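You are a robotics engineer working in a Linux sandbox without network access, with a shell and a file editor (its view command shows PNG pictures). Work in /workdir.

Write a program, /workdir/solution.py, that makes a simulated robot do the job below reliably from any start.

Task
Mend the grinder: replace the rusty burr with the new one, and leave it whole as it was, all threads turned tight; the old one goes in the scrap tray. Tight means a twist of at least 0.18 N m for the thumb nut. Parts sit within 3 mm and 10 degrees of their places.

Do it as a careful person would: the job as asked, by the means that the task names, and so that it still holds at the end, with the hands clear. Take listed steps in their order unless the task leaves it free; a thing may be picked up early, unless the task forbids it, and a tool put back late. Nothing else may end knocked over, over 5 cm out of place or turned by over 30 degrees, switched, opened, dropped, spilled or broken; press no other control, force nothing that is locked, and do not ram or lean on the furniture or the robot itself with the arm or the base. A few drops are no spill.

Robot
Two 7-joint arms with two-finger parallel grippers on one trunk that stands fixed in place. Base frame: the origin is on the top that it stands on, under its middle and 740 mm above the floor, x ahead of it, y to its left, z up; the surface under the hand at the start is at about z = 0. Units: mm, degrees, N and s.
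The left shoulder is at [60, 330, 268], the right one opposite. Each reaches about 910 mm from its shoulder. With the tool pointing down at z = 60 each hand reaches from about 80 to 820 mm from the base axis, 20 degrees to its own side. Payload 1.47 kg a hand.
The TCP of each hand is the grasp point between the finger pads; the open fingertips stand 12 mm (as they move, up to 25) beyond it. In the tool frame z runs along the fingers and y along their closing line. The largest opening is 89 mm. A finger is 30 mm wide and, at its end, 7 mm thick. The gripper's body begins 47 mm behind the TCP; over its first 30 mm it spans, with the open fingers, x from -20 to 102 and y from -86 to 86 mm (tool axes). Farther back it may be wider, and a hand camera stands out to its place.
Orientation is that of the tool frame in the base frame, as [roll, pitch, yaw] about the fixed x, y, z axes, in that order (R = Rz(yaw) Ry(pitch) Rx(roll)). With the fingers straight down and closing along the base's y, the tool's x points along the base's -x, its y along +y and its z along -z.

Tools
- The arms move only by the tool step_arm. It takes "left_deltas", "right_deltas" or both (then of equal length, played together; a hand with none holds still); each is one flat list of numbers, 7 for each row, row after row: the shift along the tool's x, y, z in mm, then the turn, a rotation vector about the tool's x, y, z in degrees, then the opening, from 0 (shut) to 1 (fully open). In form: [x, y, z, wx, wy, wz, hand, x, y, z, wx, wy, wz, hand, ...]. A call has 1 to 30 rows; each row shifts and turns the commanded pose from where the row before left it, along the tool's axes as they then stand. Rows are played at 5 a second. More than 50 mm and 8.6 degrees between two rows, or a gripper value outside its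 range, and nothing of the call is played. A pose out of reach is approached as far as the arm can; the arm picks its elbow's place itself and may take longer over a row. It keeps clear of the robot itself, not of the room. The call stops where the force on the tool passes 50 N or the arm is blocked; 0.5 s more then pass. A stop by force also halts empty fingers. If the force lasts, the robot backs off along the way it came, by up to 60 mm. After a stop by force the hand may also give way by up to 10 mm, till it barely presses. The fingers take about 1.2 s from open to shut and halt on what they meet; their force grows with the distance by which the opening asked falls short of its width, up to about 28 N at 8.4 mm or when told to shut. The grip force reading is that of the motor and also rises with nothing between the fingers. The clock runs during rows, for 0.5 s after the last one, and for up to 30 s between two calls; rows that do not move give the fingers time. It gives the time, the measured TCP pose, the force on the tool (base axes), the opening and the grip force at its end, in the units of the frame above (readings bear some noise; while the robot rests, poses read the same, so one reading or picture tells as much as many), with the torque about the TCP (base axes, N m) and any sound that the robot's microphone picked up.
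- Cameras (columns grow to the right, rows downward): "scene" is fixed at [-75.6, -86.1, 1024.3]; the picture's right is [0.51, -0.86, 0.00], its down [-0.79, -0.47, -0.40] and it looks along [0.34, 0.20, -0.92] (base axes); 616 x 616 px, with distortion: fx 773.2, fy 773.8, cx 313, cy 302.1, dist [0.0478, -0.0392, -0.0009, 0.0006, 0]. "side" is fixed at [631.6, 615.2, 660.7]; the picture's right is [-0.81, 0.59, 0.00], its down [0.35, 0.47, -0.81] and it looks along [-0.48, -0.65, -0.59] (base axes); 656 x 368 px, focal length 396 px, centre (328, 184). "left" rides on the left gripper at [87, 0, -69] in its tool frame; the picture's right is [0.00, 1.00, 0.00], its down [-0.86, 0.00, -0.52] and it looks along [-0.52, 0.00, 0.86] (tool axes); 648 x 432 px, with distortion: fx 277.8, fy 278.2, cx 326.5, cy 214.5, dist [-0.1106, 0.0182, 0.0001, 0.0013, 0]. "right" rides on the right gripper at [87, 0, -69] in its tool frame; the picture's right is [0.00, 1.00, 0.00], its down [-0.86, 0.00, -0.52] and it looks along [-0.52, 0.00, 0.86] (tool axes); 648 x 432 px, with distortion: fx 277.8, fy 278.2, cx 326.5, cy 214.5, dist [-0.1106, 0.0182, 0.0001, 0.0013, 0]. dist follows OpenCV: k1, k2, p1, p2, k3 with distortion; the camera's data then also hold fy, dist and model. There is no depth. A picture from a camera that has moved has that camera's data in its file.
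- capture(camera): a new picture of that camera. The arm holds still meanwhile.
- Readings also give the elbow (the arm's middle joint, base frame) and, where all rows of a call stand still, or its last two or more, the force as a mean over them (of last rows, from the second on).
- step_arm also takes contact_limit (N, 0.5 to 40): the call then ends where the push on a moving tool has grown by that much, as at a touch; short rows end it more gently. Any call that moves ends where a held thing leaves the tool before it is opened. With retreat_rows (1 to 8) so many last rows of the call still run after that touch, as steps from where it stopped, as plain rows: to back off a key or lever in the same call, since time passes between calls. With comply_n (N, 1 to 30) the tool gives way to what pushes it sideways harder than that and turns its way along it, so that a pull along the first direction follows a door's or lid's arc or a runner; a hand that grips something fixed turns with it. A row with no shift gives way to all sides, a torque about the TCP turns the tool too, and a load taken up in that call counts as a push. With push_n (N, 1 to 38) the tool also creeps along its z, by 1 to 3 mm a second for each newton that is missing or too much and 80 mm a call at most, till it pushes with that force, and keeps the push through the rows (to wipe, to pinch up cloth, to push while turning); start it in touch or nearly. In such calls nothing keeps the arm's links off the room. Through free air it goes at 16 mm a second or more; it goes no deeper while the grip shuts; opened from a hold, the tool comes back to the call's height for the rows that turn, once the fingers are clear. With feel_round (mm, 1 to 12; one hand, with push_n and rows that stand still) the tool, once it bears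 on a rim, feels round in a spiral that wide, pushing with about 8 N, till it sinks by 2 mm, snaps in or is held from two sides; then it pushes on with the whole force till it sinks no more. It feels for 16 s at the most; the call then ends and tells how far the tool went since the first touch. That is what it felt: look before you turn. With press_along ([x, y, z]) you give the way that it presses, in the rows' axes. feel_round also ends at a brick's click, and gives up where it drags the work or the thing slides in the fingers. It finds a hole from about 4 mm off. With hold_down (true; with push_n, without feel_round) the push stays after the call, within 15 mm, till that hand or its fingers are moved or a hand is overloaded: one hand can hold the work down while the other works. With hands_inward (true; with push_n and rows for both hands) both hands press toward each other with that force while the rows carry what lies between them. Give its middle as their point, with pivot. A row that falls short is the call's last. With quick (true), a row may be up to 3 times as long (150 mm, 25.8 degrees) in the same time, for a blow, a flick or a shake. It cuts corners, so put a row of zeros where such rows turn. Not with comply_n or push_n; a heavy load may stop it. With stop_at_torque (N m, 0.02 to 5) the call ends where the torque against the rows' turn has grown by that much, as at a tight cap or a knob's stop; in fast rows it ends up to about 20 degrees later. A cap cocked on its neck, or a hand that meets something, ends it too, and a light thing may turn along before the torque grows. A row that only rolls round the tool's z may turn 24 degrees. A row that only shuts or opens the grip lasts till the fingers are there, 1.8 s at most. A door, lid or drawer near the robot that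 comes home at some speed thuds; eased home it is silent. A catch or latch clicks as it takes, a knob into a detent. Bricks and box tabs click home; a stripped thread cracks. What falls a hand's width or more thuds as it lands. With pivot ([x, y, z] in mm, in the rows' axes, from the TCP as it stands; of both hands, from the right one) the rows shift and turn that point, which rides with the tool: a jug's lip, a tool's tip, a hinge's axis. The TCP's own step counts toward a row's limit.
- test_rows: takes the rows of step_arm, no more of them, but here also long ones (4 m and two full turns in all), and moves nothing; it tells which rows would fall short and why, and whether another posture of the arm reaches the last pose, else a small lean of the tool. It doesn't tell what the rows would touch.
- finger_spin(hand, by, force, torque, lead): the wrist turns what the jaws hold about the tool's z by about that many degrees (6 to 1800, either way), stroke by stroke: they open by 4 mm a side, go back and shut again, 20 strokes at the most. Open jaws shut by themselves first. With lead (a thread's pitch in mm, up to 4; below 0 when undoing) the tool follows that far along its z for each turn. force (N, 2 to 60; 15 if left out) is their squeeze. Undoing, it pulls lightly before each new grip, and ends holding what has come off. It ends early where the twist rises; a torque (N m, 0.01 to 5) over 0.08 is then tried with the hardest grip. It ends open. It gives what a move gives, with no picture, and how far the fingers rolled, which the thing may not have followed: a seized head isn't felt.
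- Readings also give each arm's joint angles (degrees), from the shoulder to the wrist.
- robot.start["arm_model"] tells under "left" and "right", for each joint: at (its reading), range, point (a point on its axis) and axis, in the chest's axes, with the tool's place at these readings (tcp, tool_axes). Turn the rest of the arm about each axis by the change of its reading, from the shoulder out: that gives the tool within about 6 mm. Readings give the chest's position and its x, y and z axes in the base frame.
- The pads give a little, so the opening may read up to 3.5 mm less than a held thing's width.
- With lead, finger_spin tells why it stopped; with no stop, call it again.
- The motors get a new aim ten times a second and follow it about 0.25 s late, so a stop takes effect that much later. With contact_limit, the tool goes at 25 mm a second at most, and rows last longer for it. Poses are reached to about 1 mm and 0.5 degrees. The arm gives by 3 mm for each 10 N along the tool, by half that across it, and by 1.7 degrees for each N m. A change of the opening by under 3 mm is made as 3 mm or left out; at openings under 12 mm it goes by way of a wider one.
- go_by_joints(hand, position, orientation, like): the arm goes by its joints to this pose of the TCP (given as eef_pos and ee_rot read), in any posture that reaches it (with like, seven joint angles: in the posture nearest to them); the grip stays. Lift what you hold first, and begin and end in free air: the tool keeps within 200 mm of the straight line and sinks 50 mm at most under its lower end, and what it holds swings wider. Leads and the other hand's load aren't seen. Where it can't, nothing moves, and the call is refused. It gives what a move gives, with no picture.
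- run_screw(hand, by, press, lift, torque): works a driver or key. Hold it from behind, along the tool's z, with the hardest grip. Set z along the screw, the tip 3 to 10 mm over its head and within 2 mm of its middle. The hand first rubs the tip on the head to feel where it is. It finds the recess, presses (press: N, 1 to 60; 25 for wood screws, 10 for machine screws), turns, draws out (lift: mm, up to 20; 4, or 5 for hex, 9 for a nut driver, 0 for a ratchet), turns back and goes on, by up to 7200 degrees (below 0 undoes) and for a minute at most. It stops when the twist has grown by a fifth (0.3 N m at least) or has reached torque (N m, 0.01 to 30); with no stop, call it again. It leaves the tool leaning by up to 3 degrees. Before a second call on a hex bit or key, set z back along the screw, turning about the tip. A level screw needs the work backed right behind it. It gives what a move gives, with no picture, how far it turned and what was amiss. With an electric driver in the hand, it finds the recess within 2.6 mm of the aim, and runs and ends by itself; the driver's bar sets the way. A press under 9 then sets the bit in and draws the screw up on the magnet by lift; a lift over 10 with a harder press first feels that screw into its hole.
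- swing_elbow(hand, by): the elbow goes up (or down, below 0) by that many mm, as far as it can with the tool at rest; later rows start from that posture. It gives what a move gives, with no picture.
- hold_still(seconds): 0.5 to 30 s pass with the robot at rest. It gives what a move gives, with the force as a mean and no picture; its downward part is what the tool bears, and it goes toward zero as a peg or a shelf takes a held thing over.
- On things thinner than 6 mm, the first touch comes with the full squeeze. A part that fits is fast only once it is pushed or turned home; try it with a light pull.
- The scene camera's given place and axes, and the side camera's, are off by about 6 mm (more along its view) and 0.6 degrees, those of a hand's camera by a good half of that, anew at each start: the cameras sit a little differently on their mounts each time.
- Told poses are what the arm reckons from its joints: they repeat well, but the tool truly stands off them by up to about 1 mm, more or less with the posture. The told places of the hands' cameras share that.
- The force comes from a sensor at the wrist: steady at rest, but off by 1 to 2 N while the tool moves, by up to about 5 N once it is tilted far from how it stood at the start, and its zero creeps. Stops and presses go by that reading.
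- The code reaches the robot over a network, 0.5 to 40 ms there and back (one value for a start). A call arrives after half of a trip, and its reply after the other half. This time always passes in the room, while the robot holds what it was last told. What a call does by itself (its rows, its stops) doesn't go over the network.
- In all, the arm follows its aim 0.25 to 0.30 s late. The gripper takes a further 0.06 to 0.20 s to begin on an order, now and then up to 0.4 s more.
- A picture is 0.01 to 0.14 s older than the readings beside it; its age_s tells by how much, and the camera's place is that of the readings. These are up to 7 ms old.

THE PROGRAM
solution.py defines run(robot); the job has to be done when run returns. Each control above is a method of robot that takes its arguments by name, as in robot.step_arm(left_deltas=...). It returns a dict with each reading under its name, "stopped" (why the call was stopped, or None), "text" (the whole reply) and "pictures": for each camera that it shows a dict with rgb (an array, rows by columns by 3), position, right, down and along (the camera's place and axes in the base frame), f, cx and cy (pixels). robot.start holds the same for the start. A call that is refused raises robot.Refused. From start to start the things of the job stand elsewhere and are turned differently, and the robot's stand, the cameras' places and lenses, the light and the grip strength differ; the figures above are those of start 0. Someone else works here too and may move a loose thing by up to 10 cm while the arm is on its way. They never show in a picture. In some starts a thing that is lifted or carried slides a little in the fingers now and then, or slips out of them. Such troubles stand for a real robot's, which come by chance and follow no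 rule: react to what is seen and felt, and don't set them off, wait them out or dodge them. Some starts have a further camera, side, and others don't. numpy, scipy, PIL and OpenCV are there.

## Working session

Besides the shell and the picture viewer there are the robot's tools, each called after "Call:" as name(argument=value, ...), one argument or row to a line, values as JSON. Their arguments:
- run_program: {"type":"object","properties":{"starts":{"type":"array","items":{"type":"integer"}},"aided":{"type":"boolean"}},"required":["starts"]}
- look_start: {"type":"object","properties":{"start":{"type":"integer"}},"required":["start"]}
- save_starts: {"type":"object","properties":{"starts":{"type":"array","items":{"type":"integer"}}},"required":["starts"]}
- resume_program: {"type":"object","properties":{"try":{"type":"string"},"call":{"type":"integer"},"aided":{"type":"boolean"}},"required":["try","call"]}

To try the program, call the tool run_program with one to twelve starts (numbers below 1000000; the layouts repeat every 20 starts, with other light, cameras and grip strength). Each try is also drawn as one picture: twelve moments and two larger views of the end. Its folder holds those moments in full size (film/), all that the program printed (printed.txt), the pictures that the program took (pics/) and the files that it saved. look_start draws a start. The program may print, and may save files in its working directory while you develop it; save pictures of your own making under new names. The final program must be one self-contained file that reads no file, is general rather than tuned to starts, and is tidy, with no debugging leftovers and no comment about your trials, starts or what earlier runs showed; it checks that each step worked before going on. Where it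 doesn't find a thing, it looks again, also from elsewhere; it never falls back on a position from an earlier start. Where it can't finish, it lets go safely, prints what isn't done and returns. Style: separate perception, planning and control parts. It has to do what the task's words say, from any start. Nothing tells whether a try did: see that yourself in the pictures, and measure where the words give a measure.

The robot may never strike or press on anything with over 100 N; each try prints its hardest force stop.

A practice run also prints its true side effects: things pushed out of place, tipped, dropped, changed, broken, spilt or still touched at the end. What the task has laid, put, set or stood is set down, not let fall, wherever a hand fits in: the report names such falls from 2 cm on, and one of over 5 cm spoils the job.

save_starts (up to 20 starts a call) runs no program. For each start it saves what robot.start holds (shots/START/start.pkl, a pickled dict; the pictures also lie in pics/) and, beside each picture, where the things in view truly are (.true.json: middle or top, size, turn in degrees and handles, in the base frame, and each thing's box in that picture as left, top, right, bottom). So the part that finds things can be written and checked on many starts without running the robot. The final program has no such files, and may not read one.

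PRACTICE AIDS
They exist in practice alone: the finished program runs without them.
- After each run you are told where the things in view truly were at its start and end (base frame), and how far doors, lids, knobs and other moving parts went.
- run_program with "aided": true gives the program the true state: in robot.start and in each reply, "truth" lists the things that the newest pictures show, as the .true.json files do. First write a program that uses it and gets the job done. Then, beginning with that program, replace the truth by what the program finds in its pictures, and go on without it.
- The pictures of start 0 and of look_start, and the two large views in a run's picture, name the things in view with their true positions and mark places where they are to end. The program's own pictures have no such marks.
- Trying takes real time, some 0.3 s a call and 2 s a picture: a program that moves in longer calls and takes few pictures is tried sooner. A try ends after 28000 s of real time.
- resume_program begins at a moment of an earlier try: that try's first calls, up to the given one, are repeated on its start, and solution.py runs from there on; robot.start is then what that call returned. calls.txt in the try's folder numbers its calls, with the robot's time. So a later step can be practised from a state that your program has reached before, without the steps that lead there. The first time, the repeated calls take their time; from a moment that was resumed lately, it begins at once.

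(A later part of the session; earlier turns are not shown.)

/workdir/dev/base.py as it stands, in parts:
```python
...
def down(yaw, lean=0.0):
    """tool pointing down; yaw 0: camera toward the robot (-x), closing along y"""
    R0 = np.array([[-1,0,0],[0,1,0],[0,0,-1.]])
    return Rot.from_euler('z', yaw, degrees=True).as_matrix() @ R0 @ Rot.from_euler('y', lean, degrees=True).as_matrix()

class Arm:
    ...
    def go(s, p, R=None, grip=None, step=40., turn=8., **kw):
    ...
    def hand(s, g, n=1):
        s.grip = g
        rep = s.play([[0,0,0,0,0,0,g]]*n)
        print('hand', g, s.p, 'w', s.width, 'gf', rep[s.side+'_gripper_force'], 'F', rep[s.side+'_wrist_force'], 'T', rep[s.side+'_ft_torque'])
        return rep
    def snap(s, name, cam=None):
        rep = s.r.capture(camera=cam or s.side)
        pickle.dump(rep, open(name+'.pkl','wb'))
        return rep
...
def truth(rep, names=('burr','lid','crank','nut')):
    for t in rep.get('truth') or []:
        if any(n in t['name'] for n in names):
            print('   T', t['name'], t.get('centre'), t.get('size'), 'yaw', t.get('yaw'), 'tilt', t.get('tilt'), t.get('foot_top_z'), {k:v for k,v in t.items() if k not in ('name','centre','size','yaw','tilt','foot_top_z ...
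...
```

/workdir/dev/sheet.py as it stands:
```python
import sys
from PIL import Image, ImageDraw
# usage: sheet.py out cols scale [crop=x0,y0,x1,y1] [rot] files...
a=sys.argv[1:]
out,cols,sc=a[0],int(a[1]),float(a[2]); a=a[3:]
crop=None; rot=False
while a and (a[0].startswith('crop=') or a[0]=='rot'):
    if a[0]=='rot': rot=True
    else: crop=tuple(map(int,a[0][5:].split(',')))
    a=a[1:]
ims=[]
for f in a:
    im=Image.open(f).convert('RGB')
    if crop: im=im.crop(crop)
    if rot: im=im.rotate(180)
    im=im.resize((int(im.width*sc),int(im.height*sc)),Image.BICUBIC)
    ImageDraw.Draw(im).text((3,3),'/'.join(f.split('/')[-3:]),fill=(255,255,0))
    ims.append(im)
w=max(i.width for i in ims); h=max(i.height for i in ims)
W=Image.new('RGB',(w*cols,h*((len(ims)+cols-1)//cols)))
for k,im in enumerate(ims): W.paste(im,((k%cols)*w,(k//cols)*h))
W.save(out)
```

View /workdir/tmp/b.png

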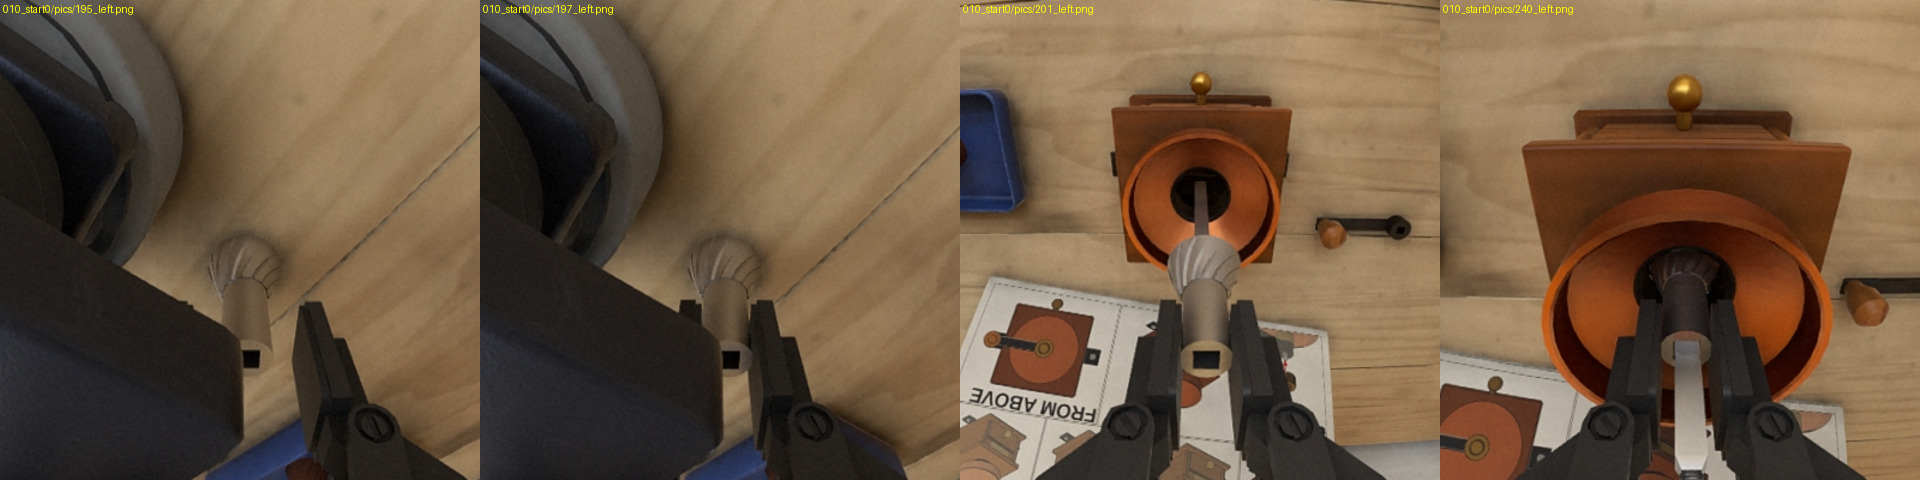

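```bash
cd /workdir; cat > dev/e10.py <<'EOF'
def run(robot):
    L = Arm(robot,'left')
    L.hand(0.4); L.go([270,120,240]); L.go([231,450,240],down(-60), grip=0.5); L.go([231,450,90]); L.snap('l0'); L.go([231,450,46],step=10); L.hand(0)
    L.go([231,450,260]); L.go([270,120,260],down(-60)); L.go([270,120,230]); truth(L.snap('l1'),['lid'])
    for dx,dy in [(0,0),(2,0),(0,3),(4,0),(0,5)]:
        L.go([270+dx,120+dy,228])
        L.go([270+dx,120+dy,170],step=3,contact_limit=5)
        truth(L.rep,['lid'])
        L.go([270+dx,120+dy,228],step=10)
    L.go([270,120,228]); L.go([270,120,150],step=3,contact_limit=5); truth(L.snap('l2'),['lid']); L.hand(0.45)
    L.go([270,120,240]); L.go([331,330,240],down(-90)); L.go([331,330,70]); L.go([331,330,27],step=10); L.hand(0); truth(L.snap('k0'),['crank'])
    L.go([331,330,240]); L.go([270,120,240]); L.go([270,120,207]); truth(L.snap('k1'),['crank'])
    for dx,dy,dyaw in [(0,0,0),(1,0,0),(2,0,0),(3,0,0),(0,1,0),(0,2,0),(0,3,0),(0,0,4),(0,0,8),(0,0,14)]:
        L.go([270+dx,120+dy,207],down(dyaw-90))
        print('--',dx,dy,dyaw, L.p)
        L.go([270+dx,120+dy,170],step=3,contact_limit=5)
        truth(L.rep,['crank'])
        L.go([270+dx,120+dy,207],step=10)
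    L.go([270,120,207],down(-90)); L.go([270,120,170],step=3,contact_limit=5);  truth(L.snap('k2'),['crank']); L.hand(0.45)
    L.go([270,120,240]); truth(L.snap('k3'),['crank']); L.go([331,420,240],down(90)); L.go([331,420,70]); L.go([331,420,27.5],step=10); L.hand(0); truth(L.snap('n0'),['nut'])
    L.go([331,420,240]); L.go([270,120,240],down(60)); L.go([270,120,208]); truth(L.snap('n1'),['nut'])
    for dx,dy in [(0,0),(1,0),(2,0),(3,0),(4,0),(0,2),(0,4)]:
        L.go([270+dx,120+dy,208])
        L.go([270+dx,120+dy,185],step=2,contact_limit=4)
        truth(L.rep,['nut'])
        L.go([270+dx,120+dy,208],step=10)
    L.go([270,120,208]); L.go([270,120,185],step=2,contact_limit=4); truth(L.snap('n2'),['nut','crank']); print(L.rep['left_joint angles'])
EOF
cat dev/base.py dev/e10.py > solution.py
```

```text
(no output)
```

Call:
resume_program(
  try="010_start0",
  call=212,
  aided=true,
)

```text
start 0: the program ran to its end; ended at 576 s after 109 calls; force stops 0; side effects: wm nut is still touched; picture: runs/011_start0/film.png
truly, at the start (base frame, mm): new burr middle [150.0, -14.0, 28.0], turned 39.0 degrees; hopper lid middle [270.0, 120.0, 132.0], turned -90.0 degrees; grinder crank middle [270.0, 79.0, 170.0], turned -90.0 degrees; thumb nut middle [270.0, 120.0, 174.0], turned -90.0 degrees; scrap tray top [251.0, -123.0, 4.0], turned 88.0 degrees; grounds drawer middle [255.0, 120.0, 24.0], slid to 0.0 (shut 0.0, open 60.0); grinder leaflet middle [534.0, 61.0, 133.0], turned -101.0 degrees
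truly, at the end (base frame, mm): new burr middle [270.0, 120.0, 94.0], turned 90.0 degrees; hopper lid middle [231.0, 450.0, 18.0], turned -90.0 degrees; grinder crank middle [331.0, 290.0, 20.0], turned -90.0 degrees; thumb nut middle [270.0, 120.0, 180.0], turned 60.0 degrees; rusty burr middle [251.0, -124.0, 32.0], turned -91.0 degrees; scrap tray top [251.0, -123.0, 4.0], turned 88.0 degrees; grounds drawer middle [255.0, 120.0, 24.0], slid to 0.0 (shut 0.0, open 60.0); grinder leaflet middle [534.0, 61.0, 133.0], turned -101.0 degrees; scrap tray middle [251.0, -123.0, 14.0], turned 88.0 degrees
truly, parts that move: grounds drawer slides from 0 (shut) to 60 (open) mm: 0 at the start, 0 to 0 on the way, 0 at the end
 [331.0, 290.0, 20.0] [104.0, 25.0, 40.0] yaw -90.0 tilt 0 [0.0, 40.0] {}
-- 0 0 14 [270.2 120.  207.1]
go [270. 120. 170.] -> [269.9 119.9 198.6] F [-0.7, 0.3, 0.3] T [-0.01, -0.04, 0.03] w 0.0
   T grinder crank [331.0, 290.0, 20.0] [104.0, 25.0, 40.0] yaw -90.0 tilt 0 [0.0, 40.0] {}
go [270. 120. 170.] -> [270.4 120.  198.6] F [-0.3, 0.6, 0.5] T [-0.03, -0.02, 0.03] w 0.0
   T grinder crank [331.0, 290.0, 20.0] [104.0, 25.0, 40.0] yaw -90.0 tilt 0 [0.0, 40.0] {}
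hand 0.45 [270.4 119.9 198.6] w 40.1 gf 0.0 F [0.0, 0.6, -0.2] T [-0.08, -0.01, 0.02]
   T grinder crank [331.0, 290.0, 20.0] [104.0, 25.0, 40.0] yaw -90.0 tilt 0 [0.0, 40.0] {}
hand 0 [331.7 420.   27. ] w 26.8 gf 27.8 F [-0.4, 0.2, -0.6] T [-0.05, -0.03, 0.03]
   T thumb nut [331.0, 420.0, 10.0] [27.0, 27.0, 20.0] yaw 90.0 tilt 0 [0.0, 20.0] {}
   T thumb nut [271.0, 120.0, 191.0] [27.0, 27.0, 20.0] yaw 60.0 tilt 0 [181.0, 201.0] {}
go [270. 120. 185.] -> [270.3 119.3 199.6] F [-0.5, 0.1, -0.8] T [0.0, -0.09, 0.01] w 26.8
   T thumb nut [271.0, 120.0, 183.0] [27.0, 27.0, 20.0] yaw 60.0 tilt 0 [172.0, 193.0] {}
go [271. 120. 185.] -> [271.5 119.4 200.2] F [-0.6, 0.5, -0.1] T [-0.03, 0.02, 0.02] w 26.8
   T thumb nut [271.0, 120.0, 183.0] [27.0, 27.0, 20.0] yaw 60.0 tilt 0 [173.0, 193.0] {}
go [272. 120. 185.] -> [272.8 120.2 200.9] F [-0.3, 0.5, 0.0] T [0.01, -0.01, 0.03] w 26.8
   T thumb nut [273.0, 121.0, 184.0] [27.0, 27.0, 20.0] yaw 60.0 tilt 0 [174.0, 194.0] {}
go [273. 120. 185.] -> [273.7 120.3 201. ] F [-0.4, 0.5, 0.0] T [0.0, -0.03, 0.02] w 26.8
   T thumb nut [274.0, 121.0, 184.0] [27.0, 27.0, 20.0] yaw 60.0 tilt 0 [174.0, 194.0] {}
go [274. 120. 185.] -> [274.4 119.4 200.9] F [-0.7, 0.3, -0.1] T [-0.02, -0.07, 0.03] w 26.8
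   T thumb nut [275.0, 120.0, 184.0] [27.0, 27.0, 20.0] yaw 60.0 tilt 0 [174.0, 194.0] {}
go [270. 122. 185.] -> [269.8 121.8 200.8] F [-0.2, 0.6, 0.5] T [-0.03, 0.02, 0.03] w 26.8
   T thumb nut [270.0, 122.0, 184.0] [27.0, 27.0, 20.0] yaw 60.0 tilt 0 [174.0, 194.0] {}
go [270. 124. 185.] -> [269.9 123.6 200.9] F [-0.6, 0.4, 0.0] T [0.0, -0.04, 0.02] w 26.8
   T thumb nut [270.0, 124.0, 184.0] [27.0, 27.0, 20.0] yaw 60.0 tilt 0 [174.0, 194.0] {}
go [270. 120. 185.] -> [270.  119.6 197. ] F [-0.1, 0.0, 0.1] T [-0.07, -0.02, 0.01] w 26.8
   T grinder crank [331.0, 290.0, 20.0] [104.0, 25.0, 40.0] yaw -90.0 tilt 0 [0.0, 40.0] {}
   T thumb nut [270.0, 120.0, 180.0] [27.0, 27.0, 20.0] yaw 60.0 tilt 0 [170.0, 190.0] {}
[107.0, -56.1, -51.2, 149.0, -41.6, 77.8, -37.1]
```

```bash
cd /workdir; R=$(ls -d runs/* | tail -1); echo $R; tail -1 $R/calls.txt; cat $R/printed.txt | cut -c1-130 | sed 's/\[[0-9.]*, [0-9.]*, [0-9.]*\] yaw/yaw/' | head -52; python3 dev/sheet.py tmp/b.png 5 .95 crop=130,0,530,400 $(ls $R/pics/*left.png | tail -n +2)
```

```text
runs/011_start0
321 575.7 s capture
hand 0.4 [270.  120.3 132.6] w 35.5 gf 0.0 F [-0.4, 0.4, -0.1] T [-0.05, -0.07, 0.03]
go [231. 450. 240.] -> [233.7 431.1 240.5] F [-0.5, 0.2, 0.0] T [-0.02, -0.09, 0.03] w 44.8
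go [231. 450.  90.] -> [233.4 431.1 239.7] F [0.0, 0.2, -0.3] T [-0.03, -0.02, 0.03] w 44.8
go [231. 450.  46.] -> [234.  430.2 238.6] F [0.2, 0.1, -0.3] T [-0.01, 0.02, 0.03] w 44.8
hand 0 [234.  430.2 238.5] w 0.0 gf 22.8 F [0.4, 0.2, -0.4] T [-0.02, 0.05, 0.03]
   T hopper lid [231.0, 450.0, 18.0] yaw -90.0 tilt 0 [0.0, 36.0] {}
go [270. 120. 170.] -> [270.2 120.1 198.8] F [-0.3, 0.5, 0.5] T [0.01, -0.03, 0.03] w 0.0
   T hopper lid [231.0, 450.0, 18.0] yaw -90.0 tilt 0 [0.0, 36.0] {}
go [272. 120. 170.] -> [272.5 119.8 198.7] F [-0.3, 0.3, 0.0] T [0.01, -0.06, 0.03] w 0.0
   T hopper lid [231.0, 450.0, 18.0] yaw -90.0 tilt 0 [0.0, 36.0] {}
go [270. 123. 170.] -> [270.4 122.5 198.7] F [-0.5, 0.4, 0.3] T [-0.02, -0.04, 0.03] w 0.0
   T hopper lid [231.0, 450.0, 18.0] yaw -90.0 tilt 0 [0.0, 36.0] {}
go [274. 120. 170.] -> [274.7 119.7 198.6] F [-0.4, 0.5, 0.2] T [-0.01, -0.07, 0.03] w 0.0
   T hopper lid [231.0, 450.0, 18.0] yaw -90.0 tilt 0 [0.0, 36.0] {}
go [270. 125. 170.] -> [270.  124.8 198.5] F [-0.5, 0.3, 0.4] T [0.01, -0.07, 0.03] w 0.0
   T hopper lid [231.0, 450.0, 18.0] yaw -90.0 tilt 0 [0.0, 36.0] {}
go [270. 120. 150.] -> [270.4 119.8 198.6] F [-0.3, 0.4, 0.2] T [-0.02, -0.03, 0.03] w 0.0
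   T hopper lid [231.0, 450.0, 18.0] yaw -90.0 tilt 0 [0.0, 36.0] {}
hand 0.45 [270.4 119.8 198.5] w 40.1 gf 0.1 F [-0.3, 0.3, -0.4] T [-0.03, -0.05, 0.03]
go [331. 330. 240.] -> [321.8 300.1 240.8] F [-0.1, 0.4, -0.3] T [-0.04, -0.03, 0.03] w 40.1
go [331. 330.  70.] -> [321.9 300.  239.5] F [-0.1, 0.0, 0.1] T [0.01, -0.02, 0.03] w 40.1
go [331. 330.  27.] -> [321.7 299.8 238.4] F [-0.2, 0.0, 0.1] T [0.01, -0.03, 0.03] w 40.1
hand 0 [321.6 299.7 238.4] w 0.0 gf 22.5 F [-0.3, 0.2, -0.2] T [-0.01, -0.06, 0.03]
   T grinder crank [331.0, 290.0, 20.0] yaw -90.0 tilt 0 [0.0, 40.0] {}
go [331. 330. 240.] -> [322.5 302.5 239.3] F [0.2, 0.1, -0.6] T [0.0, 0.01, 0.03] w 0.0
   T grinder crank [331.0, 290.0, 20.0] yaw -90.0 tilt 0 [0.0, 40.0] {}
-- 0 0 0 [269.8 120.3 207.4]
go [270. 120. 170.] -> [269.8 120.1 198.4] F [-0.8, 0.8, 0.7] T [-0.06, -0.06, 0.03] w 0.0
   T grinder crank [331.0, 290.0, 20.0] yaw -90.0 tilt 0 [0.0, 40.0] {}
-- 1 0 0 [271.  119.9 207.5]
go [271. 120. 170.] -> [270.6 119.4 198.6] F [-0.6, 0.2, 0.9] T [-0.05, -0.01, 0.03] w 0.0
   T grinder crank [331.0, 290.0, 20.0] yaw -90.0 tilt 0 [0.0, 40.0] {}
-- 2 0 0 [271.9 119.6 206.9]
go [272. 120. 170.] -> [272.1 119.6 198.6] F [-0.3, 0.0, 0.0] T [-0.04, -0.02, 0.03] w 0.0
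   T grinder crank [331.0, 290.0, 20.0] yaw -90.0 tilt 0 [0.0, 40.0] {}
-- 3 0 0 [272.7 120.5 207.4]
go [273. 120. 170.] -> [272.8 120.6 198.7] F [-0.5, 0.5, 0.2] T [-0.02, -0.05, 0.02] w 0.0
   T grinder crank [331.0, 290.0, 20.0] yaw -90.0 tilt 0 [0.0, 40.0] {}
-- 0 1 0 [270.1 121.1 207.4]
go [270. 121. 170.] -> [269.5 121.  198.9] F [-0.2, 0.4, -0.1] T [-0.05, -0.01, 0.03] w 0.0
   T grinder crank [331.0, 290.0, 20.0] yaw -90.0 tilt 0 [0.0, 40.0] {}
-- 0 2 0 [270.1 121.4 206.6]
go [270. 122. 170.] -> [270.3 121.6 198.6] F [-0.6, 0.1, 0.3] T [0.01, -0.05, 0.03] w 0.0
   T grinder crank [331.0, 290.0, 20.0] yaw -90.0 tilt 0 [0.0, 40.0] {}
-- 0 3 0 [270.9 122.6 207. ]
go [270. 123. 170.] -> [270.8 123.7 198.8] F [-0.2, 0.2, 0.0] T [-0.01, -0.03, 0.03] w 0.0
   T grinder crank [331.0, 290.0, 20.0] yaw -90.0 tilt 0 [0.0, 40.0] {}
-- 0 0 4 [270.  120.5 206.5]
go [270. 120. 170.] -> [270.3 120.3 198.5] F [-0.4, 0.2, 0.5] T [0.01, -0.03, 0.03] w 0.0
   T grinder crank [331.0, 290.0, 20.0] yaw -90.0 tilt 0 [0.0, 40.0] {}
-- 0 0 8 [270.2 120.3 206.9]
go [270. 120. 170.] -> [270.3 120.1 198.7] F [-0.2, 0.6, 0.7] T [-0.01, -0.03, 0.03] w 0.0
```

View /workdir/tmp/b.png

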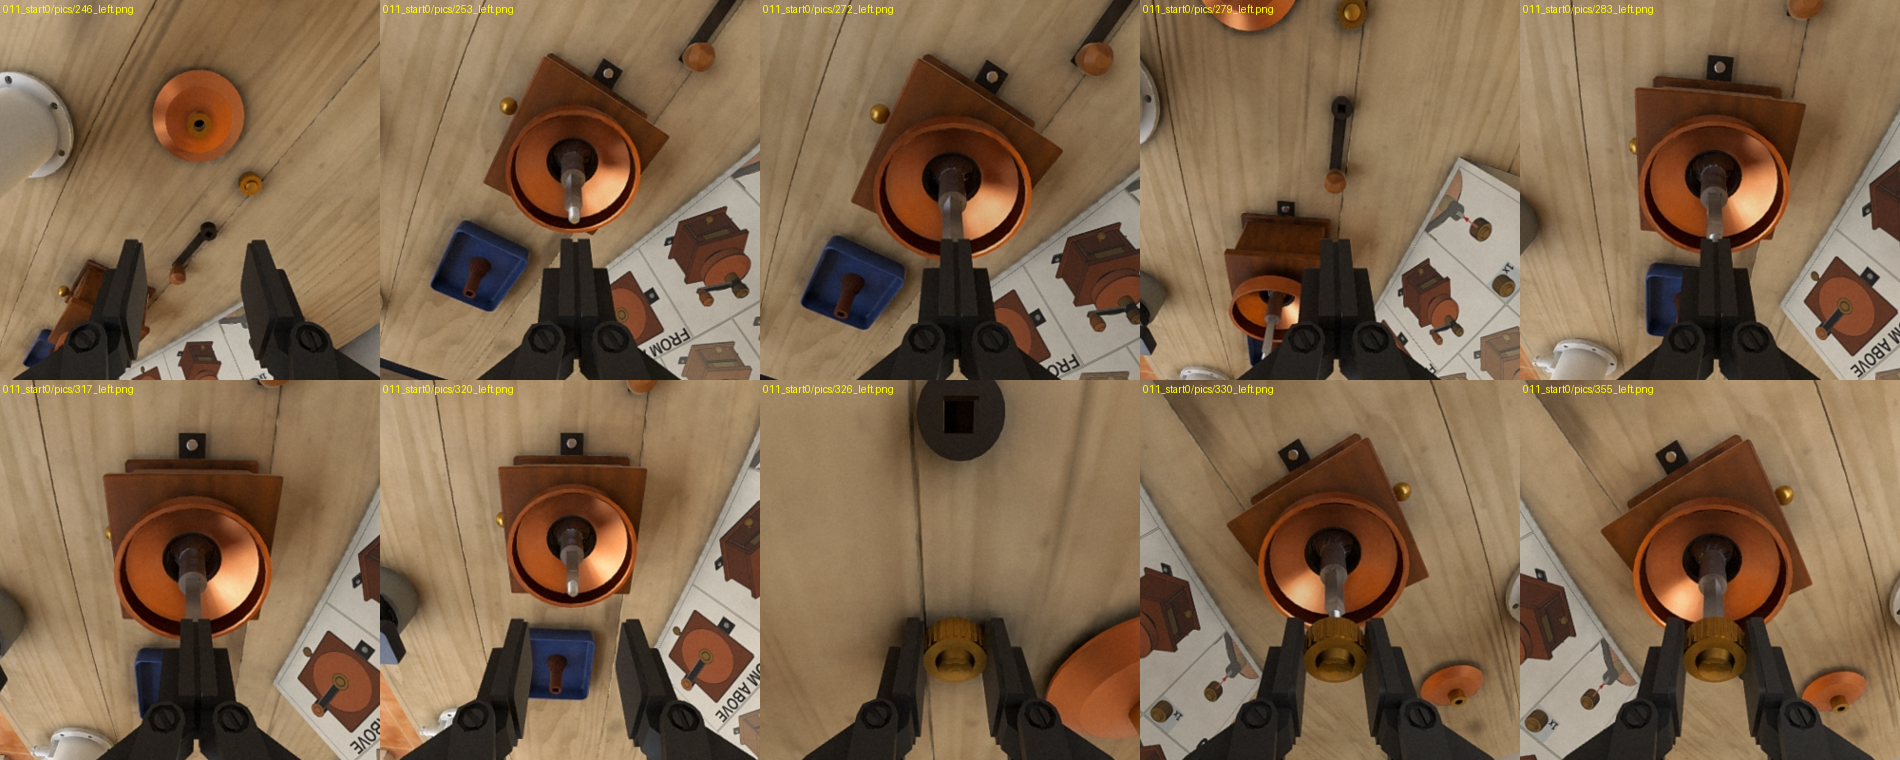

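```bash
cd /workdir; cat > dev/h0.py <<'EOF'
import math, pickle, os
import numpy as np
from scipy.spatial.transform import Rotation as Rot
DOWN = np.diag([-1.0, 1.0, -1.0])
def wrap(a, period=360.0): return (a + period/2) % period - period/2
def about(axis, deg): return Rot.from_euler(axis, deg, degrees=True).as_matrix()
def down(yaw): return about('z', yaw) @ DOWN
def yaw_of(R): return math.degrees(math.atan2(-R[0,1], R[1,1]))
class Hand:
    def __init__(s, robot, side):
        s.r, s.side = robot, side
        m = robot.start.get('arm_model')
        s.shoulder = np.array([60., 330. if side=='left' else -330.])
        s.note(robot.start); s.aim, s.aimR = s.p.copy(), s.R.copy(); s.opening = min(1, s.width/88.7) if s.rep[side+'_gripper_force']<10 else 0
    def note(s, rep):
        s.rep = rep
        s.p = np.array(rep[s.side+'_eef_pos'], float)
        s.R = Rot.from_euler('xyz', rep[s.side+'_ee_rot'], degrees=True).as_matrix()
        s.width = rep[s.side+'_grip_width']; s.F=np.array(rep[s.side+'_wrist_force']); s.T=np.array(rep[s.side+'_ft_torque']); s.J=rep[s.side+'_joint angles']
        return rep
    def bearing(s, p): return math.degrees(math.atan2(p[1]-s.shoulder[1], p[0]-s.shoulder[0]))
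    def twist(s, p, yaw): return wrap(yaw - s.bearing(p) - 180)
    def yaw_for(s, p, twist): return wrap(twist + s.bearing(p) + 180)
    def rows(s, path, p=None, R=None):
        p, R = (s.aim, s.aimR) if p is None else (p, R); out=[]
        for q, Q in path:
            out.append([*(R.T@(q-p)), *np.degrees(Rot.from_matrix(R.T@Q).as_rotvec()), s.opening]); p, R = q, Q
        return out
    def follow(s, path, **kw):
        for i in range(0, len(path), 30):
            part = path[i:i+30]; a0, R0 = s.aim, s.aimR
            rep = s.note(s.r.step_arm(**{s.side+'_deltas': [round(float(v),4) for r in s.rows(part) for v in r]}, **kw))
            s.aim, s.aimR = part[-1]
            if rep['stopped'] or np.linalg.norm(s.p-s.aim)>4 or 'push_n' in kw:
                s.aim, s.aimR = s.p.copy(), s.R.copy()
                if 'contact_limit' in kw and np.allclose(part[-1][0][:2], a0[:2], atol=.3): s.aim[:2]=a0[:2]; s.aimR=R0
                if 'as was asked' not in (rep['stopped'] or ''): print('SHORT', (rep['stopped'] or '')[:150], np.round(s.p,1), np.round(part[-1][0],1), [l for l in rep['text'].split('\n') if not l.startswith(('left','right','chest','t:'))])
                return False
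        return True
    def line(s, p, R=None, step=45., turn=8., **kw):
        p=np.array(p,float); R = s.aimR if R is None else R
        rv = Rot.from_matrix(s.aimR.T@R).as_rotvec()
        n = max(1, math.ceil(np.linalg.norm(p-s.aim)/step), math.ceil(np.degrees(np.linalg.norm(rv))/turn))
        return s.follow([(s.aim+(p-s.aim)*k/n, s.aimR@Rot.from_rotvec(rv*k/n).as_matrix()) for k in range(1,n+1)], **kw)
    def z(s, z, **kw): return s.line([*s.aim[:2], z], **kw)
    def travel(s, p, yaw):
        p=np.array(p,float); t0=s.twist(s.aim, yaw_of(s.aimR)); t1=s.twist(p,yaw)
        dy = t1-t0 + wrap(s.bearing(p)-s.bearing(s.aim))
        n = max(1, math.ceil(np.linalg.norm(p-s.aim)/45), math.ceil(abs(dy)/8))
        y0=yaw_of(s.aimR)
        ok= s.follow([(s.aim+(p-s.aim)*k/n, down(y0+dy*k/n)) for k in range(1,n+1)])
        if ok:
            s.aim = s.aim+0.3*(s.p-s.aim)
            s.line(p, down(yaw)) if np.linalg.norm(s.p-p)>1.5 else 0
        return ok
    def roll(s, deg, rise=0., per=24., **kw):
        n=math.ceil(abs(deg)/per-1e-6)
        return s.follow([(s.aim+[0,0,rise*k/n], s.aimR@about('z',deg*k/n)) for k in range(1,n+1)], **kw)
    def grip(s, mm):
        s.opening = min(1., mm/88.7); s.follow([(s.aim, s.aimR)]); return s.width
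    def show(s, tag=''):
        print(tag, 't', s.rep['t'], np.round(s.p,1), 'yaw %.1f'%yaw_of(s.R), 'F', s.F, 'T', s.T, 'w', s.width, 'J', np.round(s.J).astype(int))
    def snap(s, name, cam=None):
        rep = s.r.capture(camera=cam or s.side); rep['hand']=(s.side, s.p, s.R, s.width)
        pickle.dump(rep, open(name+'.pkl','wb')); return rep
def truth(rep, *names):
    for t in rep.get('truth') or []:
        if any(n in t['name'] for n in names):
            print('   T', t['name'], t.get('centre'), 'yaw', t.get('yaw'), 'tilt', t.get('tilt'), t.get('foot_top_z'))
def extra(rep):
    print('   TXT', [l for l in rep['text'].split('\n') if not l.startswith(('left_','right_','chest'))])
EOF
cat > dev/e11.py <<'EOF'
def run(robot):
    L = Hand(robot,'left')
    L.grip(36); L.z(240); L.travel([231,450,240],-150); L.show('over lid'); L.note(robot.swing_elbow(hand='left',by=200)); L.show('swung'); extra(L.rep); L.grip(45); L.z(90); L.snap('l0'); L.z(46,step=10); L.grip(0); L.show('lid')
    L.z(260); L.travel([270,120,260],-150); L.z(230); truth(L.snap('l1'),'lid')
    for dx,dy in [(0,3),(4,0),(0,5)]:
        L.line([270+dx,120+dy,228]); L.z(170,step=3,contact_limit=5); L.show((dx,dy)); truth(L.rep,'lid'); L.z(228,step=10)
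    L.line([270,120,228]); L.z(150,step=3,contact_limit=5); truth(L.snap('l2'),'lid'); L.grip(40)
    L.z(240); L.travel([331,330,240],-90); L.show('over crank'); L.note(robot.swing_elbow(hand='left',by=200)); L.show('swung'); L.z(70); L.z(27,step=10); L.grip(0); truth(L.snap('k0'),'crank')
    L.z(240); L.travel([270,120,240],-90); L.z(207); truth(L.snap('k1'),'crank')
    for dx,dy,dyaw in [(0,0,0),(2,0,0),(3,0,0),(0,2,0),(0,3,0),(0,0,4),(0,0,8)]:
        L.line([270+dx,120+dy,207],down(dyaw-90)); L.z(170,step=3,contact_limit=5); L.show((dx,dy,dyaw)); truth(L.rep,'crank'); L.z(207,step=10)
    L.line([270,120,207],down(-90)); L.z(170,step=3,contact_limit=5);  truth(L.snap('k2'),'crank'); L.grip(40)
    L.z(240); truth(L.snap('k3'),'crank'); L.travel([331,420,240],-90); L.z(70); L.z(27.5,step=10); L.grip(0); truth(L.snap('n0'),'nut')
    L.z(240); L.travel([270,120,240],-90); L.z(208); truth(L.snap('n1'),'nut')
    for dx,dy in [(2,0),(0,2),(-2,-2)]:
        L.line([270+dx,120+dy,204])
        L.follow([(L.aim,L.aimR)]*2, push_n=6, feel_round=5); L.show((dx,dy)); truth(L.rep,'nut')
        L.z(208,step=10)
    L.line([270,120,204]); L.follow([(L.aim,L.aimR)]*2, push_n=6, feel_round=5); L.show('on'); truth(L.snap('n2'),'nut','crank')
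EOF
cat dev/h0.py dev/e11.py > solution.py
```

```text
(no output)
```

Call:
resume_program(
  try="010_start0",
  call=212,
  aided=true,
)

```text
start 0: the program ran to its end; ended at 579 s after 85 calls; force stops 0; side effects: wm nut is still touched; picture: runs/012_start0/film.png
truly, at the start (base frame, mm): new burr middle [150.0, -14.0, 28.0], turned 39.0 degrees; hopper lid middle [270.0, 120.0, 132.0], turned -90.0 degrees; grinder crank middle [270.0, 79.0, 170.0], turned -90.0 degrees; thumb nut middle [270.0, 120.0, 174.0], turned -90.0 degrees; scrap tray top [251.0, -123.0, 4.0], turned 88.0 degrees; grounds drawer middle [255.0, 120.0, 24.0], slid to 0.0 (shut 0.0, open 60.0); grinder leaflet middle [534.0, 61.0, 133.0], turned -101.0 degrees
truly, at the end (base frame, mm): new burr middle [270.0, 120.0, 94.0], turned 90.0 degrees; hopper lid middle [270.0, 120.0, 132.0], turned -97.0 degrees; grinder crank middle [270.0, 77.0, 166.0], turned -90.0 degrees; thumb nut middle [270.0, 120.0, 180.0], turned 90.0 degrees; rusty burr middle [251.0, -124.0, 32.0], turned -91.0 degrees; scrap tray top [251.0, -123.0, 4.0], turned 88.0 degrees; grounds drawer middle [255.0, 120.0, 24.0], slid to 0.0 (shut 0.0, open 60.0); grinder leaflet middle [534.0, 61.0, 133.0], turned -101.0 degrees; scrap tray middle [251.0, -123.0, 14.0], turned 88.0 degrees
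truly, parts that move: grounds drawer slides from 0 (shut) to 60 (open) mm: 0 at the start, 0 to 0 on the way, 0 at the end
0 [150.0, 190.0]
   T grinder crank [270.0, 77.0, 166.0] yaw -90.0 tilt 8 [139.0, 193.0]
   T thumb nut [332.0, 420.0, 10.0] yaw 90.0 tilt 0 [0.0, 20.0]
   T thumb nut [269.0, 120.0, 190.0] yaw 90.0 tilt 0 [180.0, 200.0]
SHORT stopped in row 2 (left hand): it sank and bears again, or is held from two sides; the commanded pose is now the measured one [270.1 119.5 198. ] [272. 120. 204.] ['the left tool went since the first touch: [-2.1, -0.4, -3.8]', 'stopped in row 2 (left hand): it sank and bears again, or is held from two sides; the commanded pose is now the measured one']
(2, 0) t 558.5 [270.1 119.5 198. ] yaw -90.3 F [-0.2  0.2  1. ] T [0.   0.01 0.02] w 26.8 J [ -4 -46  43 150  31  70 107]
   T thumb nut [270.0, 120.0, 180.0] yaw 90.0 tilt 0 [170.0, 190.0]
SHORT stopped in row 2 (left hand): it sank and bears again, or is held from two sides; the commanded pose is now the measured one [270.3 119.3 198.2] [270. 122. 204.] ['the left tool went since the first touch: [-0.2, -0.9, -2.7]', 'stopped in row 2 (left hand): it sank and bears again, or is held from two sides; the commanded pose is now the measured one']
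(0, 2) t 565.3 [270.3 119.3 198.2] yaw -90.4 F [-0.7  0.5  0.6] T [ 0.02 -0.13  0.04] w 26.8 J [ -4 -45  42 150  31  70 107]
   T thumb nut [270.0, 120.0, 180.0] yaw 90.0 tilt 0 [170.0, 190.0]
SHORT stopped in row 2 (left hand): it sank and bears again, or is held from two sides; the commanded pose is now the measured one [270.3 119.3 198.3] [268. 118. 204.] ['the left tool went since the first touch: [1.1, 1.0, -3.1]', 'stopped in row 2 (left hand): it sank and bears again, or is held from two sides; the commanded pose is now the measured one']
(-2, -2) t 572.2 [270.3 119.3 198.3] yaw -90.4 F [-0.3  0.6  0.3] T [ 0.   -0.05  0.03] w 26.8 J [ -4 -45  42 150  30  70 107]
   T thumb nut [270.0, 120.0, 180.0] yaw 90.0 tilt 0 [170.0, 190.0]
SHORT stopped in row 2 (left hand): it sank and bears again, or is held from two sides; the commanded pose is now the measured one [270.3 119.4 198.1] [270. 120. 204.] ['the left tool went since the first touch: [0.0, 0.0, -0.1]', 'stopped in row 2 (left hand): it sank and bears again, or is held from two sides; the commanded pose is now the measured one']
on t 578.8 [270.3 119.4 198.1] yaw -90.4 F [-0.2  0.1 -0.1] T [-0.03  0.    0.03] w 26.8 J [ -4 -45  42 150  30  70 107]
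   T grinder crank [270.0, 77.0, 166.0] yaw -90.0 tilt 8 [139.0, 193.0]
   T thumb nut [270.0, 120.0, 180.0] yaw 90.0 tilt 0 [170.0, 190.0]
```

```bash
cd /workdir; R=$(ls -d runs/* | tail -1); echo $R; tail -1 $R/calls.txt; cat $R/printed.txt | cut -c1-170 | head -38
```

```text
runs/012_start0
297 578.8 s capture
over lid t 456.5 [232.1 450.4 240.7] yaw -150.1 F [-0.3  0.  -0.4] T [ 0.01 -0.07  0.03] w 35.5 J [-22 -58 -10 157  -8  80   4]
swung t 457.3 [232.  450.5 240.6] yaw -150.1 F [-0.3  0.2 -0.2] T [-0.01 -0.06  0.03] w 35.5 J [-22 -58 -10 157  -8  80   4]
   TXT ['t: 457.3', 'left hand out of reach, approached as far as the arm can: row 1']
lid t 462.9 [231.2 450.4  46.2] yaw -150.1 F [ 0.1  0.2 -0.1] T [ 0.   -0.06  0.04] w 26.8 J [-26 -33 -16 180 -16  32   4]
   T hopper lid [270.0, 120.0, 202.0] yaw -93.0 tilt 0 [184.0, 220.0]
(0, 3) t 471.9 [270.3 122.7 190. ] yaw -150.1 F [-0.4  0.2 -1. ] T [-0.08 -0.05  0.03] w 26.4 J [ -6 -47  45 151  33  69  45]
   T hopper lid [270.0, 123.0, 162.0] yaw -94.0 tilt 2 [141.0, 182.0]
(4, 0) t 476.8 [273.5 119.9 201.7] yaw -150.1 F [-0.1  0.1 -0.9] T [ 0.   -0.03  0.03] w 26.4 J [ -6 -46  44 149  32  71  46]
   T hopper lid [273.0, 120.0, 174.0] yaw -95.0 tilt 4 [151.0, 197.0]
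(0, 5) t 481.7 [269.2 123.6 198.5] yaw -150.2 F [-0.9 -2.7 -0.9] T [-0.06 -0.03  0.02] w 26.4 J [ -5 -47  43 151  32  71  46]
   T hopper lid [269.0, 123.0, 171.0] yaw -95.0 tilt 4 [148.0, 194.0]
   T hopper lid [270.0, 120.0, 132.0] yaw -97.0 tilt 0 [114.0, 150.0]
over crank t 493.5 [331.2 330.2 239.9] yaw -90.1 F [-0.1  0.1 -0.5] T [-0.01 -0.03  0.03] w 40.5 J [-33 -47  26 149  20  75  70]
swung t 494.6 [331.5 329.7 240.2] yaw -90.3 F [ 0.1  0.4 -0.4] T [-0.04  0.    0.03] w 40.5 J [-18 -43  15 150  10  72  79]
   T grinder crank [331.0, 290.0, 20.0] yaw -91.0 tilt 0 [0.0, 40.0]
   T grinder crank [269.0, 80.0, 200.0] yaw -91.0 tilt 0 [180.0, 220.0]
(0, 0, 0) t 508.2 [270.1 119.4 176.8] yaw -90.2 F [-0.2  0.2  0.1] T [-0.01 -0.01  0.03] w 22.4 J [ -5 -45  46 152  33  66 106]
   T grinder crank [270.0, 79.0, 170.0] yaw -91.0 tilt 0 [150.0, 190.0]
(2, 0, 0) t 512.7 [271.2 119.5 186.8] yaw -90.2 F [-2.6  0.2 -0.7] T [-0.03  0.02  0.04] w 22.4 J [ -5 -45  44 151  32  68 107]
   T grinder crank [271.0, 80.0, 180.0] yaw -91.0 tilt 0 [160.0, 200.0]
(3, 0, 0) t 516.1 [272.5 118.9 199.8] yaw -90.2 F [-1.3  0.1 -0.7] T [0.02 0.   0.03] w 22.4 J [ -5 -46  43 150  31  70 107]
   T grinder crank [272.0, 79.0, 193.0] yaw -91.0 tilt 0 [173.0, 213.0]
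(0, 2, 0) t 520.1 [269.9 120.8 187.3] yaw -90.2 F [ 0.8 -1.2 -0.2] T [-0.05 -0.01  0.03] w 22.4 J [ -4 -46  44 152  32  68 106]
   T grinder crank [269.0, 81.0, 181.0] yaw -91.0 tilt 0 [161.0, 201.0]
(0, 3, 0) t 523.3 [270.  122.2 199.9] yaw -90.2 F [-0.5 -1.1  0.8] T [-0.06 -0.04  0.02] w 22.4 J [ -4 -47  42 150  31  70 106]
   T grinder crank [269.0, 82.0, 193.0] yaw -91.0 tilt 0 [173.0, 214.0]
(0, 0, 4) t 527.9 [269.8 119.2 176.7] yaw -86.1 F [-0.1  0.5  0.4] T [-0.02  0.02  0.03] w 22.4 J [ -5 -45  46 153  34  66 110]
   T grinder crank [272.0, 80.0, 170.0] yaw -87.0 tilt 0 [150.0, 190.0]
(0, 0, 8) t 533.1 [270.1 119.1 176.5] yaw -82.4 F [-0.2 -0.1  0.3] T [ 0.   -0.01  0.03] w 22.4 J [ -5 -46  46 152  34  66 114]
   T grinder crank [275.0, 80.0, 170.0] yaw -83.0 tilt 0 [150.0, 190.0]
   T grinder crank [270.0, 80.0, 170.0] yaw -91.0 tilt 0 [150.0, 190.0]
   T grinder crank [270.0, 77.0, 166.0] yaw -90.0 tilt 8 [139.0, 193.0]
   T thumb nut [332.0, 420.0, 10.0] yaw 90.0 tilt 0 [0.0, 20.0]
   T thumb nut [269.0, 120.0, 190.0] yaw 90.0 tilt 0 [180.0, 200.0]
SHORT stopped in row 2 (left hand): it sank and bears again, or is held from two sides; the commanded pose is now the measured one [270.1 119.5 198. ] [272. 120. 204.] ['
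(2, 0) t 558.5 [270.1 119.5 198. ] yaw -90.3 F [-0.2  0.2  1. ] T [0.   0.01 0.02] w 26.8 J [ -4 -46  43 150  31  70 107]
   T thumb nut [270.0, 120.0, 180.0] yaw 90.0 tilt 0 [170.0, 190.0]
SHORT stopped in row 2 (left hand): it sank and bears again, or is held from two sides; the commanded pose is now the measured one [270.3 119.3 198.2] [270. 122. 204.] ['
```

```bash
cd /workdir; cat > dev/e12.py <<'EOF'
def run(robot):
    L = Hand(robot,'left')
    L.z(L.aim[2]-0.7); L.show('press')
    L.roll(-190, rise=-0.5, stop_at_torque=0.08); L.show('s0'); truth(L.rep,'nut','crank'); extra(L.rep)
    for k in range(9):
        L.grip(36); L.show('open') if k==0 else 0; L.roll(300); L.grip(0)
        ok=L.roll(-300, rise=-0.83, stop_at_torque=0.08); L.show('s%d'%k); truth(L.rep,'nut','crank')
        if not ok: break
    L.grip(36); L.roll(60); L.grip(0)
    for k in range(14):
        L.roll(-3); L.show(k)
        if abs(L.T[2])>0.33: break
    truth(L.rep,'nut','crank'); extra(L.rep)
EOF
cat dev/h0.py dev/e12.py > solution.py
```

```text
(no output)
```

Call:
resume_program(
  try="012_start0",
  call=297,
  aided=true,
)

```text
start 0: the program ran to its end; ended at 728 s after 55 calls; force stops 4, the hardest at 66 N; side effects: none; picture: runs/013_start0/film.png
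truly, at the start (base frame, mm): new burr middle [150.0, -14.0, 28.0], turned 39.0 degrees; hopper lid middle [270.0, 120.0, 132.0], turned -90.0 degrees; grinder crank middle [270.0, 79.0, 170.0], turned -90.0 degrees; thumb nut middle [270.0, 120.0, 174.0], turned -90.0 degrees; scrap tray top [251.0, -123.0, 4.0], turned 88.0 degrees; grounds drawer middle [255.0, 120.0, 24.0], slid to 0.0 (shut 0.0, open 60.0); grinder leaflet middle [534.0, 61.0, 133.0], turned -101.0 degrees
truly, at the end (base frame, mm): new burr middle [270.0, 120.0, 94.0], turned 90.0 degrees; hopper lid middle [222.0, 492.0, 18.0], turned -95.0 degrees; grinder crank middle [331.0, 290.0, 20.0], turned -90.0 degrees; thumb nut middle [331.0, 420.0, 10.0], turned 90.0 degrees; rusty burr middle [251.0, -124.0, 32.0], turned -91.0 degrees; scrap tray top [251.0, -123.0, 4.0], turned 88.0 degrees; grounds drawer middle [255.0, 120.0, 24.0], slid to 0.0 (shut 0.0, open 60.0)
truly, parts that move: grounds drawer slides from 0 (shut) to 60 (open) mm: 0 at the start, 0 to 0 on the way, 0 at the end
0]
   T thumb nut [331.0, 420.0, 10.0] yaw 90.0 tilt 0 [0.0, 20.0]
s7 t 704.4 [241.4 414.2  27.5] yaw -43.0 F [-0.2  0.8 -0.3] T [-0.1  -0.03  0.03] w 0.0 J [-10 -28 -25 181 -26  28 128]
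   T grinder crank [331.0, 290.0, 20.0] yaw -90.0 tilt 0 [0.0, 40.0]
   T thumb nut [331.0, 420.0, 10.0] yaw 90.0 tilt 0 [0.0, 20.0]
s8 t 713.5 [241.  414.2  26.5] yaw -42.7 F [ 0.   0.5 -0.4] T [-0.07 -0.03  0.02] w 0.0 J [-10 -28 -24 181 -26  28 128]
   T grinder crank [331.0, 290.0, 20.0] yaw -90.0 tilt 0 [0.0, 40.0]
   T thumb nut [331.0, 420.0, 10.0] yaw 90.0 tilt 0 [0.0, 20.0]
0 t 718.2 [242.  414.7  26.5] yaw -100.2 F [ 0.1  0.4 -0.2] T [-0.07  0.    0.02] w 0.0 J [ -2 -29 -37 180 -37  30  78]
1 t 719.0 [242.  414.6  26.5] yaw -97.3 F [ 0.   0.6 -0.4] T [-0.09 -0.02  0.02] w 0.0 J [ -3 -29 -36 180 -36  30  80]
2 t 719.8 [242.  414.6  26.4] yaw -94.3 F [ 0.   0.4 -0.1] T [-0.06 -0.03  0.02] w 0.0 J [ -3 -29 -36 180 -36  30  82]
3 t 720.5 [242.  414.5  26.3] yaw -91.2 F [-0.1  0.4 -0.1] T [-0.07 -0.04  0.02] w 0.0 J [ -4 -29 -35 180 -35  30  86]
4 t 721.2 [242.1 414.6  26.3] yaw -88.2 F [ 0.   0.4 -0.1] T [-0.05 -0.01  0.02] w 0.0 J [ -4 -28 -34 180 -34  30  88]
5 t 722.0 [242.1 414.6  26.3] yaw -85.1 F [-0.2  0.5  0. ] T [-0.07 -0.05  0.03] w 0.0 J [ -4 -28 -33 180 -34  29  91]
6 t 722.8 [241.6 414.5  26.1] yaw -82.2 F [ 0.   0.5 -0.6] T [-0.06 -0.03  0.03] w 0.0 J [ -4 -29 -34 180 -35  30  94]
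7 t 723.5 [241.9 414.7  26.2] yaw -79.1 F [-0.1  0.8 -0.3] T [-0.11 -0.03  0.03] w 0.0 J [ -4 -28 -34 180 -34  30  97]
8 t 724.2 [241.9 414.7  26.1] yaw -76.3 F [-0.2  0.4 -0.5] T [-0.06 -0.05  0.02] w 0.0 J [ -5 -28 -33 180 -33  29  99]
9 t 725.0 [241.7 414.7  26.4] yaw -73.2 F [ 0.1  0.2 -0.1] T [-0.02 -0.01  0.02] w 0.0 J [ -5 -28 -33 180 -32  29 102]
10 t 725.8 [241.8 414.7  26.4] yaw -70.2 F [-0.3  0.4 -0.5] T [-0.06 -0.07  0.03] w 0.0 J [ -6 -28 -32 180 -32  29 104]
11 t 726.5 [241.8 414.6  26.3] yaw -67.3 F [ 0.1  0.4 -0.1] T [-0.06 -0.01  0.02] w 0.0 J [ -6 -28 -31 180 -31  29 107]
12 t 727.2 [241.9 414.5  26.3] yaw -64.3 F [0.  0.6 0. ] T [-0.09 -0.03  0.03] w 0.0 J [ -7 -28 -30 180 -30  29 109]
13 t 728.0 [241.9 414.5  26.3] yaw -61.3 F [-0.5  0.5 -0.2] T [-0.08 -0.09  0.03] w 0.0 J [ -7 -28 -30 181 -30  29 112]
   T grinder crank [331.0, 290.0, 20.0] yaw -90.0 tilt 0 [0.0, 40.0]
   T thumb nut [331.0, 420.0, 10.0] yaw 90.0 tilt 0 [0.0, 20.0]
   TXT ['t: 728.0', "left joints allow a turn about the tool's z of: [310.0, -70.0]", 'stops so far: 4, the hardest at 66 N']
```

```bash
cd /workdir; R=$(ls -d runs/* | tail -1); echo $R; tail -1 $R/calls.txt; cat $R/printed.txt | cut -c1-170 | head -34
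```

```text
runs/013_start0
352 728.0 s step_arm
press t 626.6 [242.7 414.7  40.7] yaw -89.8 F [ 0.4 -0.4  5.4] T [-0.01  0.    0.01] w 0.0 J [-13 -33 -19 181 -20  33  78]
s0 t 629.2 [242.  414.7  38.2] yaw 33.9 F [ 0.   0.4 -0.2] T [-0.05 -0.01  0.03] w 0.0 J [-40 -32  26 181  24  33 175]
   T grinder crank [331.0, 290.0, 20.0] yaw -90.0 tilt 0 [0.0, 40.0]
   T thumb nut [331.0, 420.0, 10.0] yaw 90.0 tilt 0 [0.0, 20.0]
   TXT ['t: 629.2', "left hand out of reach, approached as far as the arm can: row 6 (row 6: the arm would meet the robot's body; short by 0.0 mm and 19.0 degrees)", "lef
open t 630.5 [241.9 414.6  38.1] yaw 33.9 F [-0.1  0.5 -0.1] T [-0.05 -0.05  0.02] w 35.9 J [-40 -32  26 181  24  33 175]
s0 t 638.2 [241.2 414.3  37.2] yaw 33.8 F [-0.1  0.2 -0.2] T [-0.02 -0.03  0.02] w 0.0 J [-39 -32  24 181  23  32 176]
   T grinder crank [331.0, 290.0, 20.0] yaw -90.0 tilt 0 [0.0, 40.0]
   T thumb nut [331.0, 420.0, 10.0] yaw 90.0 tilt 0 [0.0, 20.0]
s1 t 647.5 [241.8 414.6  35.4] yaw 34.1 F [-0.3  0.3 -0.5] T [-0.03 -0.07  0.02] w 0.0 J [-39 -32  24 181  24  31 175]
   T grinder crank [331.0, 290.0, 20.0] yaw -90.0 tilt 0 [0.0, 40.0]
   T thumb nut [331.0, 420.0, 10.0] yaw 90.0 tilt 0 [0.0, 20.0]
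s2 t 657.4 [241.7 414.5  33.8] yaw 33.9 F [ 0.  -0.1 -0.2] T [ 0.01 -0.03  0.04] w 0.0 J [-39 -31  24 181  24  31 175]
   T grinder crank [331.0, 290.0, 20.0] yaw -90.0 tilt 0 [0.0, 40.0]
   T thumb nut [331.0, 420.0, 10.0] yaw 90.0 tilt 0 [0.0, 20.0]
s3 t 666.1 [241.3 414.8  33. ] yaw -43.1 F [ 0.   0.3 -0.1] T [-0.04 -0.03  0.03] w 0.0 J [-39 -31  24 181  24  30  99]
   T grinder crank [331.0, 290.0, 20.0] yaw -90.0 tilt 0 [0.0, 40.0]
   T thumb nut [331.0, 420.0, 10.0] yaw 90.0 tilt 0 [0.0, 20.0]
s4 t 676.5 [241.8 414.7  31.7] yaw -43.0 F [ 0.5 -0.1 -0.2] T [0.   0.04 0.03] w 0.0 J [-11 -30 -23 181 -24  30 127]
   T grinder crank [331.0, 290.0, 20.0] yaw -90.0 tilt 0 [0.0, 40.0]
   T thumb nut [331.0, 420.0, 10.0] yaw 90.0 tilt 0 [0.0, 20.0]
SHORT  [241.5 414.5  31.4] [242.9 414.4  35.4] ['stops so far: 4, the hardest at 66 N']
s5 t 686.0 [241.4 414.1  30.6] yaw -42.8 F [-0.2  0.5 -0.1] T [-0.08 -0.05  0.03] w 0.0 J [-11 -29 -24 181 -24  30 127]
   T grinder crank [331.0, 290.0, 20.0] yaw -90.0 tilt 0 [0.0, 40.0]
   T thumb nut [331.0, 420.0, 10.0] yaw 90.0 tilt 0 [0.0, 20.0]
s6 t 695.0 [241.5 414.5  29.3] yaw -43.1 F [ 0.1  0.4 -0.4] T [-0.05 -0.01  0.02] w 0.0 J [-11 -29 -24 181 -25  29 128]
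   T grinder crank [331.0, 290.0, 20.0] yaw -90.0 tilt 0 [0.0, 40.0]
   T thumb nut [331.0, 420.0, 10.0] yaw 90.0 tilt 0 [0.0, 20.0]
s7 t 704.4 [241.4 414.2  27.5] yaw -43.0 F [-0.2  0.8 -0.3] T [-0.1  -0.03  0.03] w 0.0 J [-10 -28 -25 181 -26  28 128]
   T grinder crank [331.0, 290.0, 20.0] yaw -90.0 tilt 0 [0.0, 40.0]
   T thumb nut [331.0, 420.0, 10.0] yaw 90.0 tilt 0 [0.0, 20.0]
s8 t 713.5 [241.  414.2  26.5] yaw -42.7 F [ 0.   0.5 -0.4] T [-0.07 -0.03  0.02] w 0.0 J [-10 -28 -24 181 -26  28 128]
   T grinder crank [331.0, 290.0, 20.0] yaw -90.0 tilt 0 [0.0, 40.0]
   T thumb nut [331.0, 420.0, 10.0] yaw 90.0 tilt 0 [0.0, 20.0]
```

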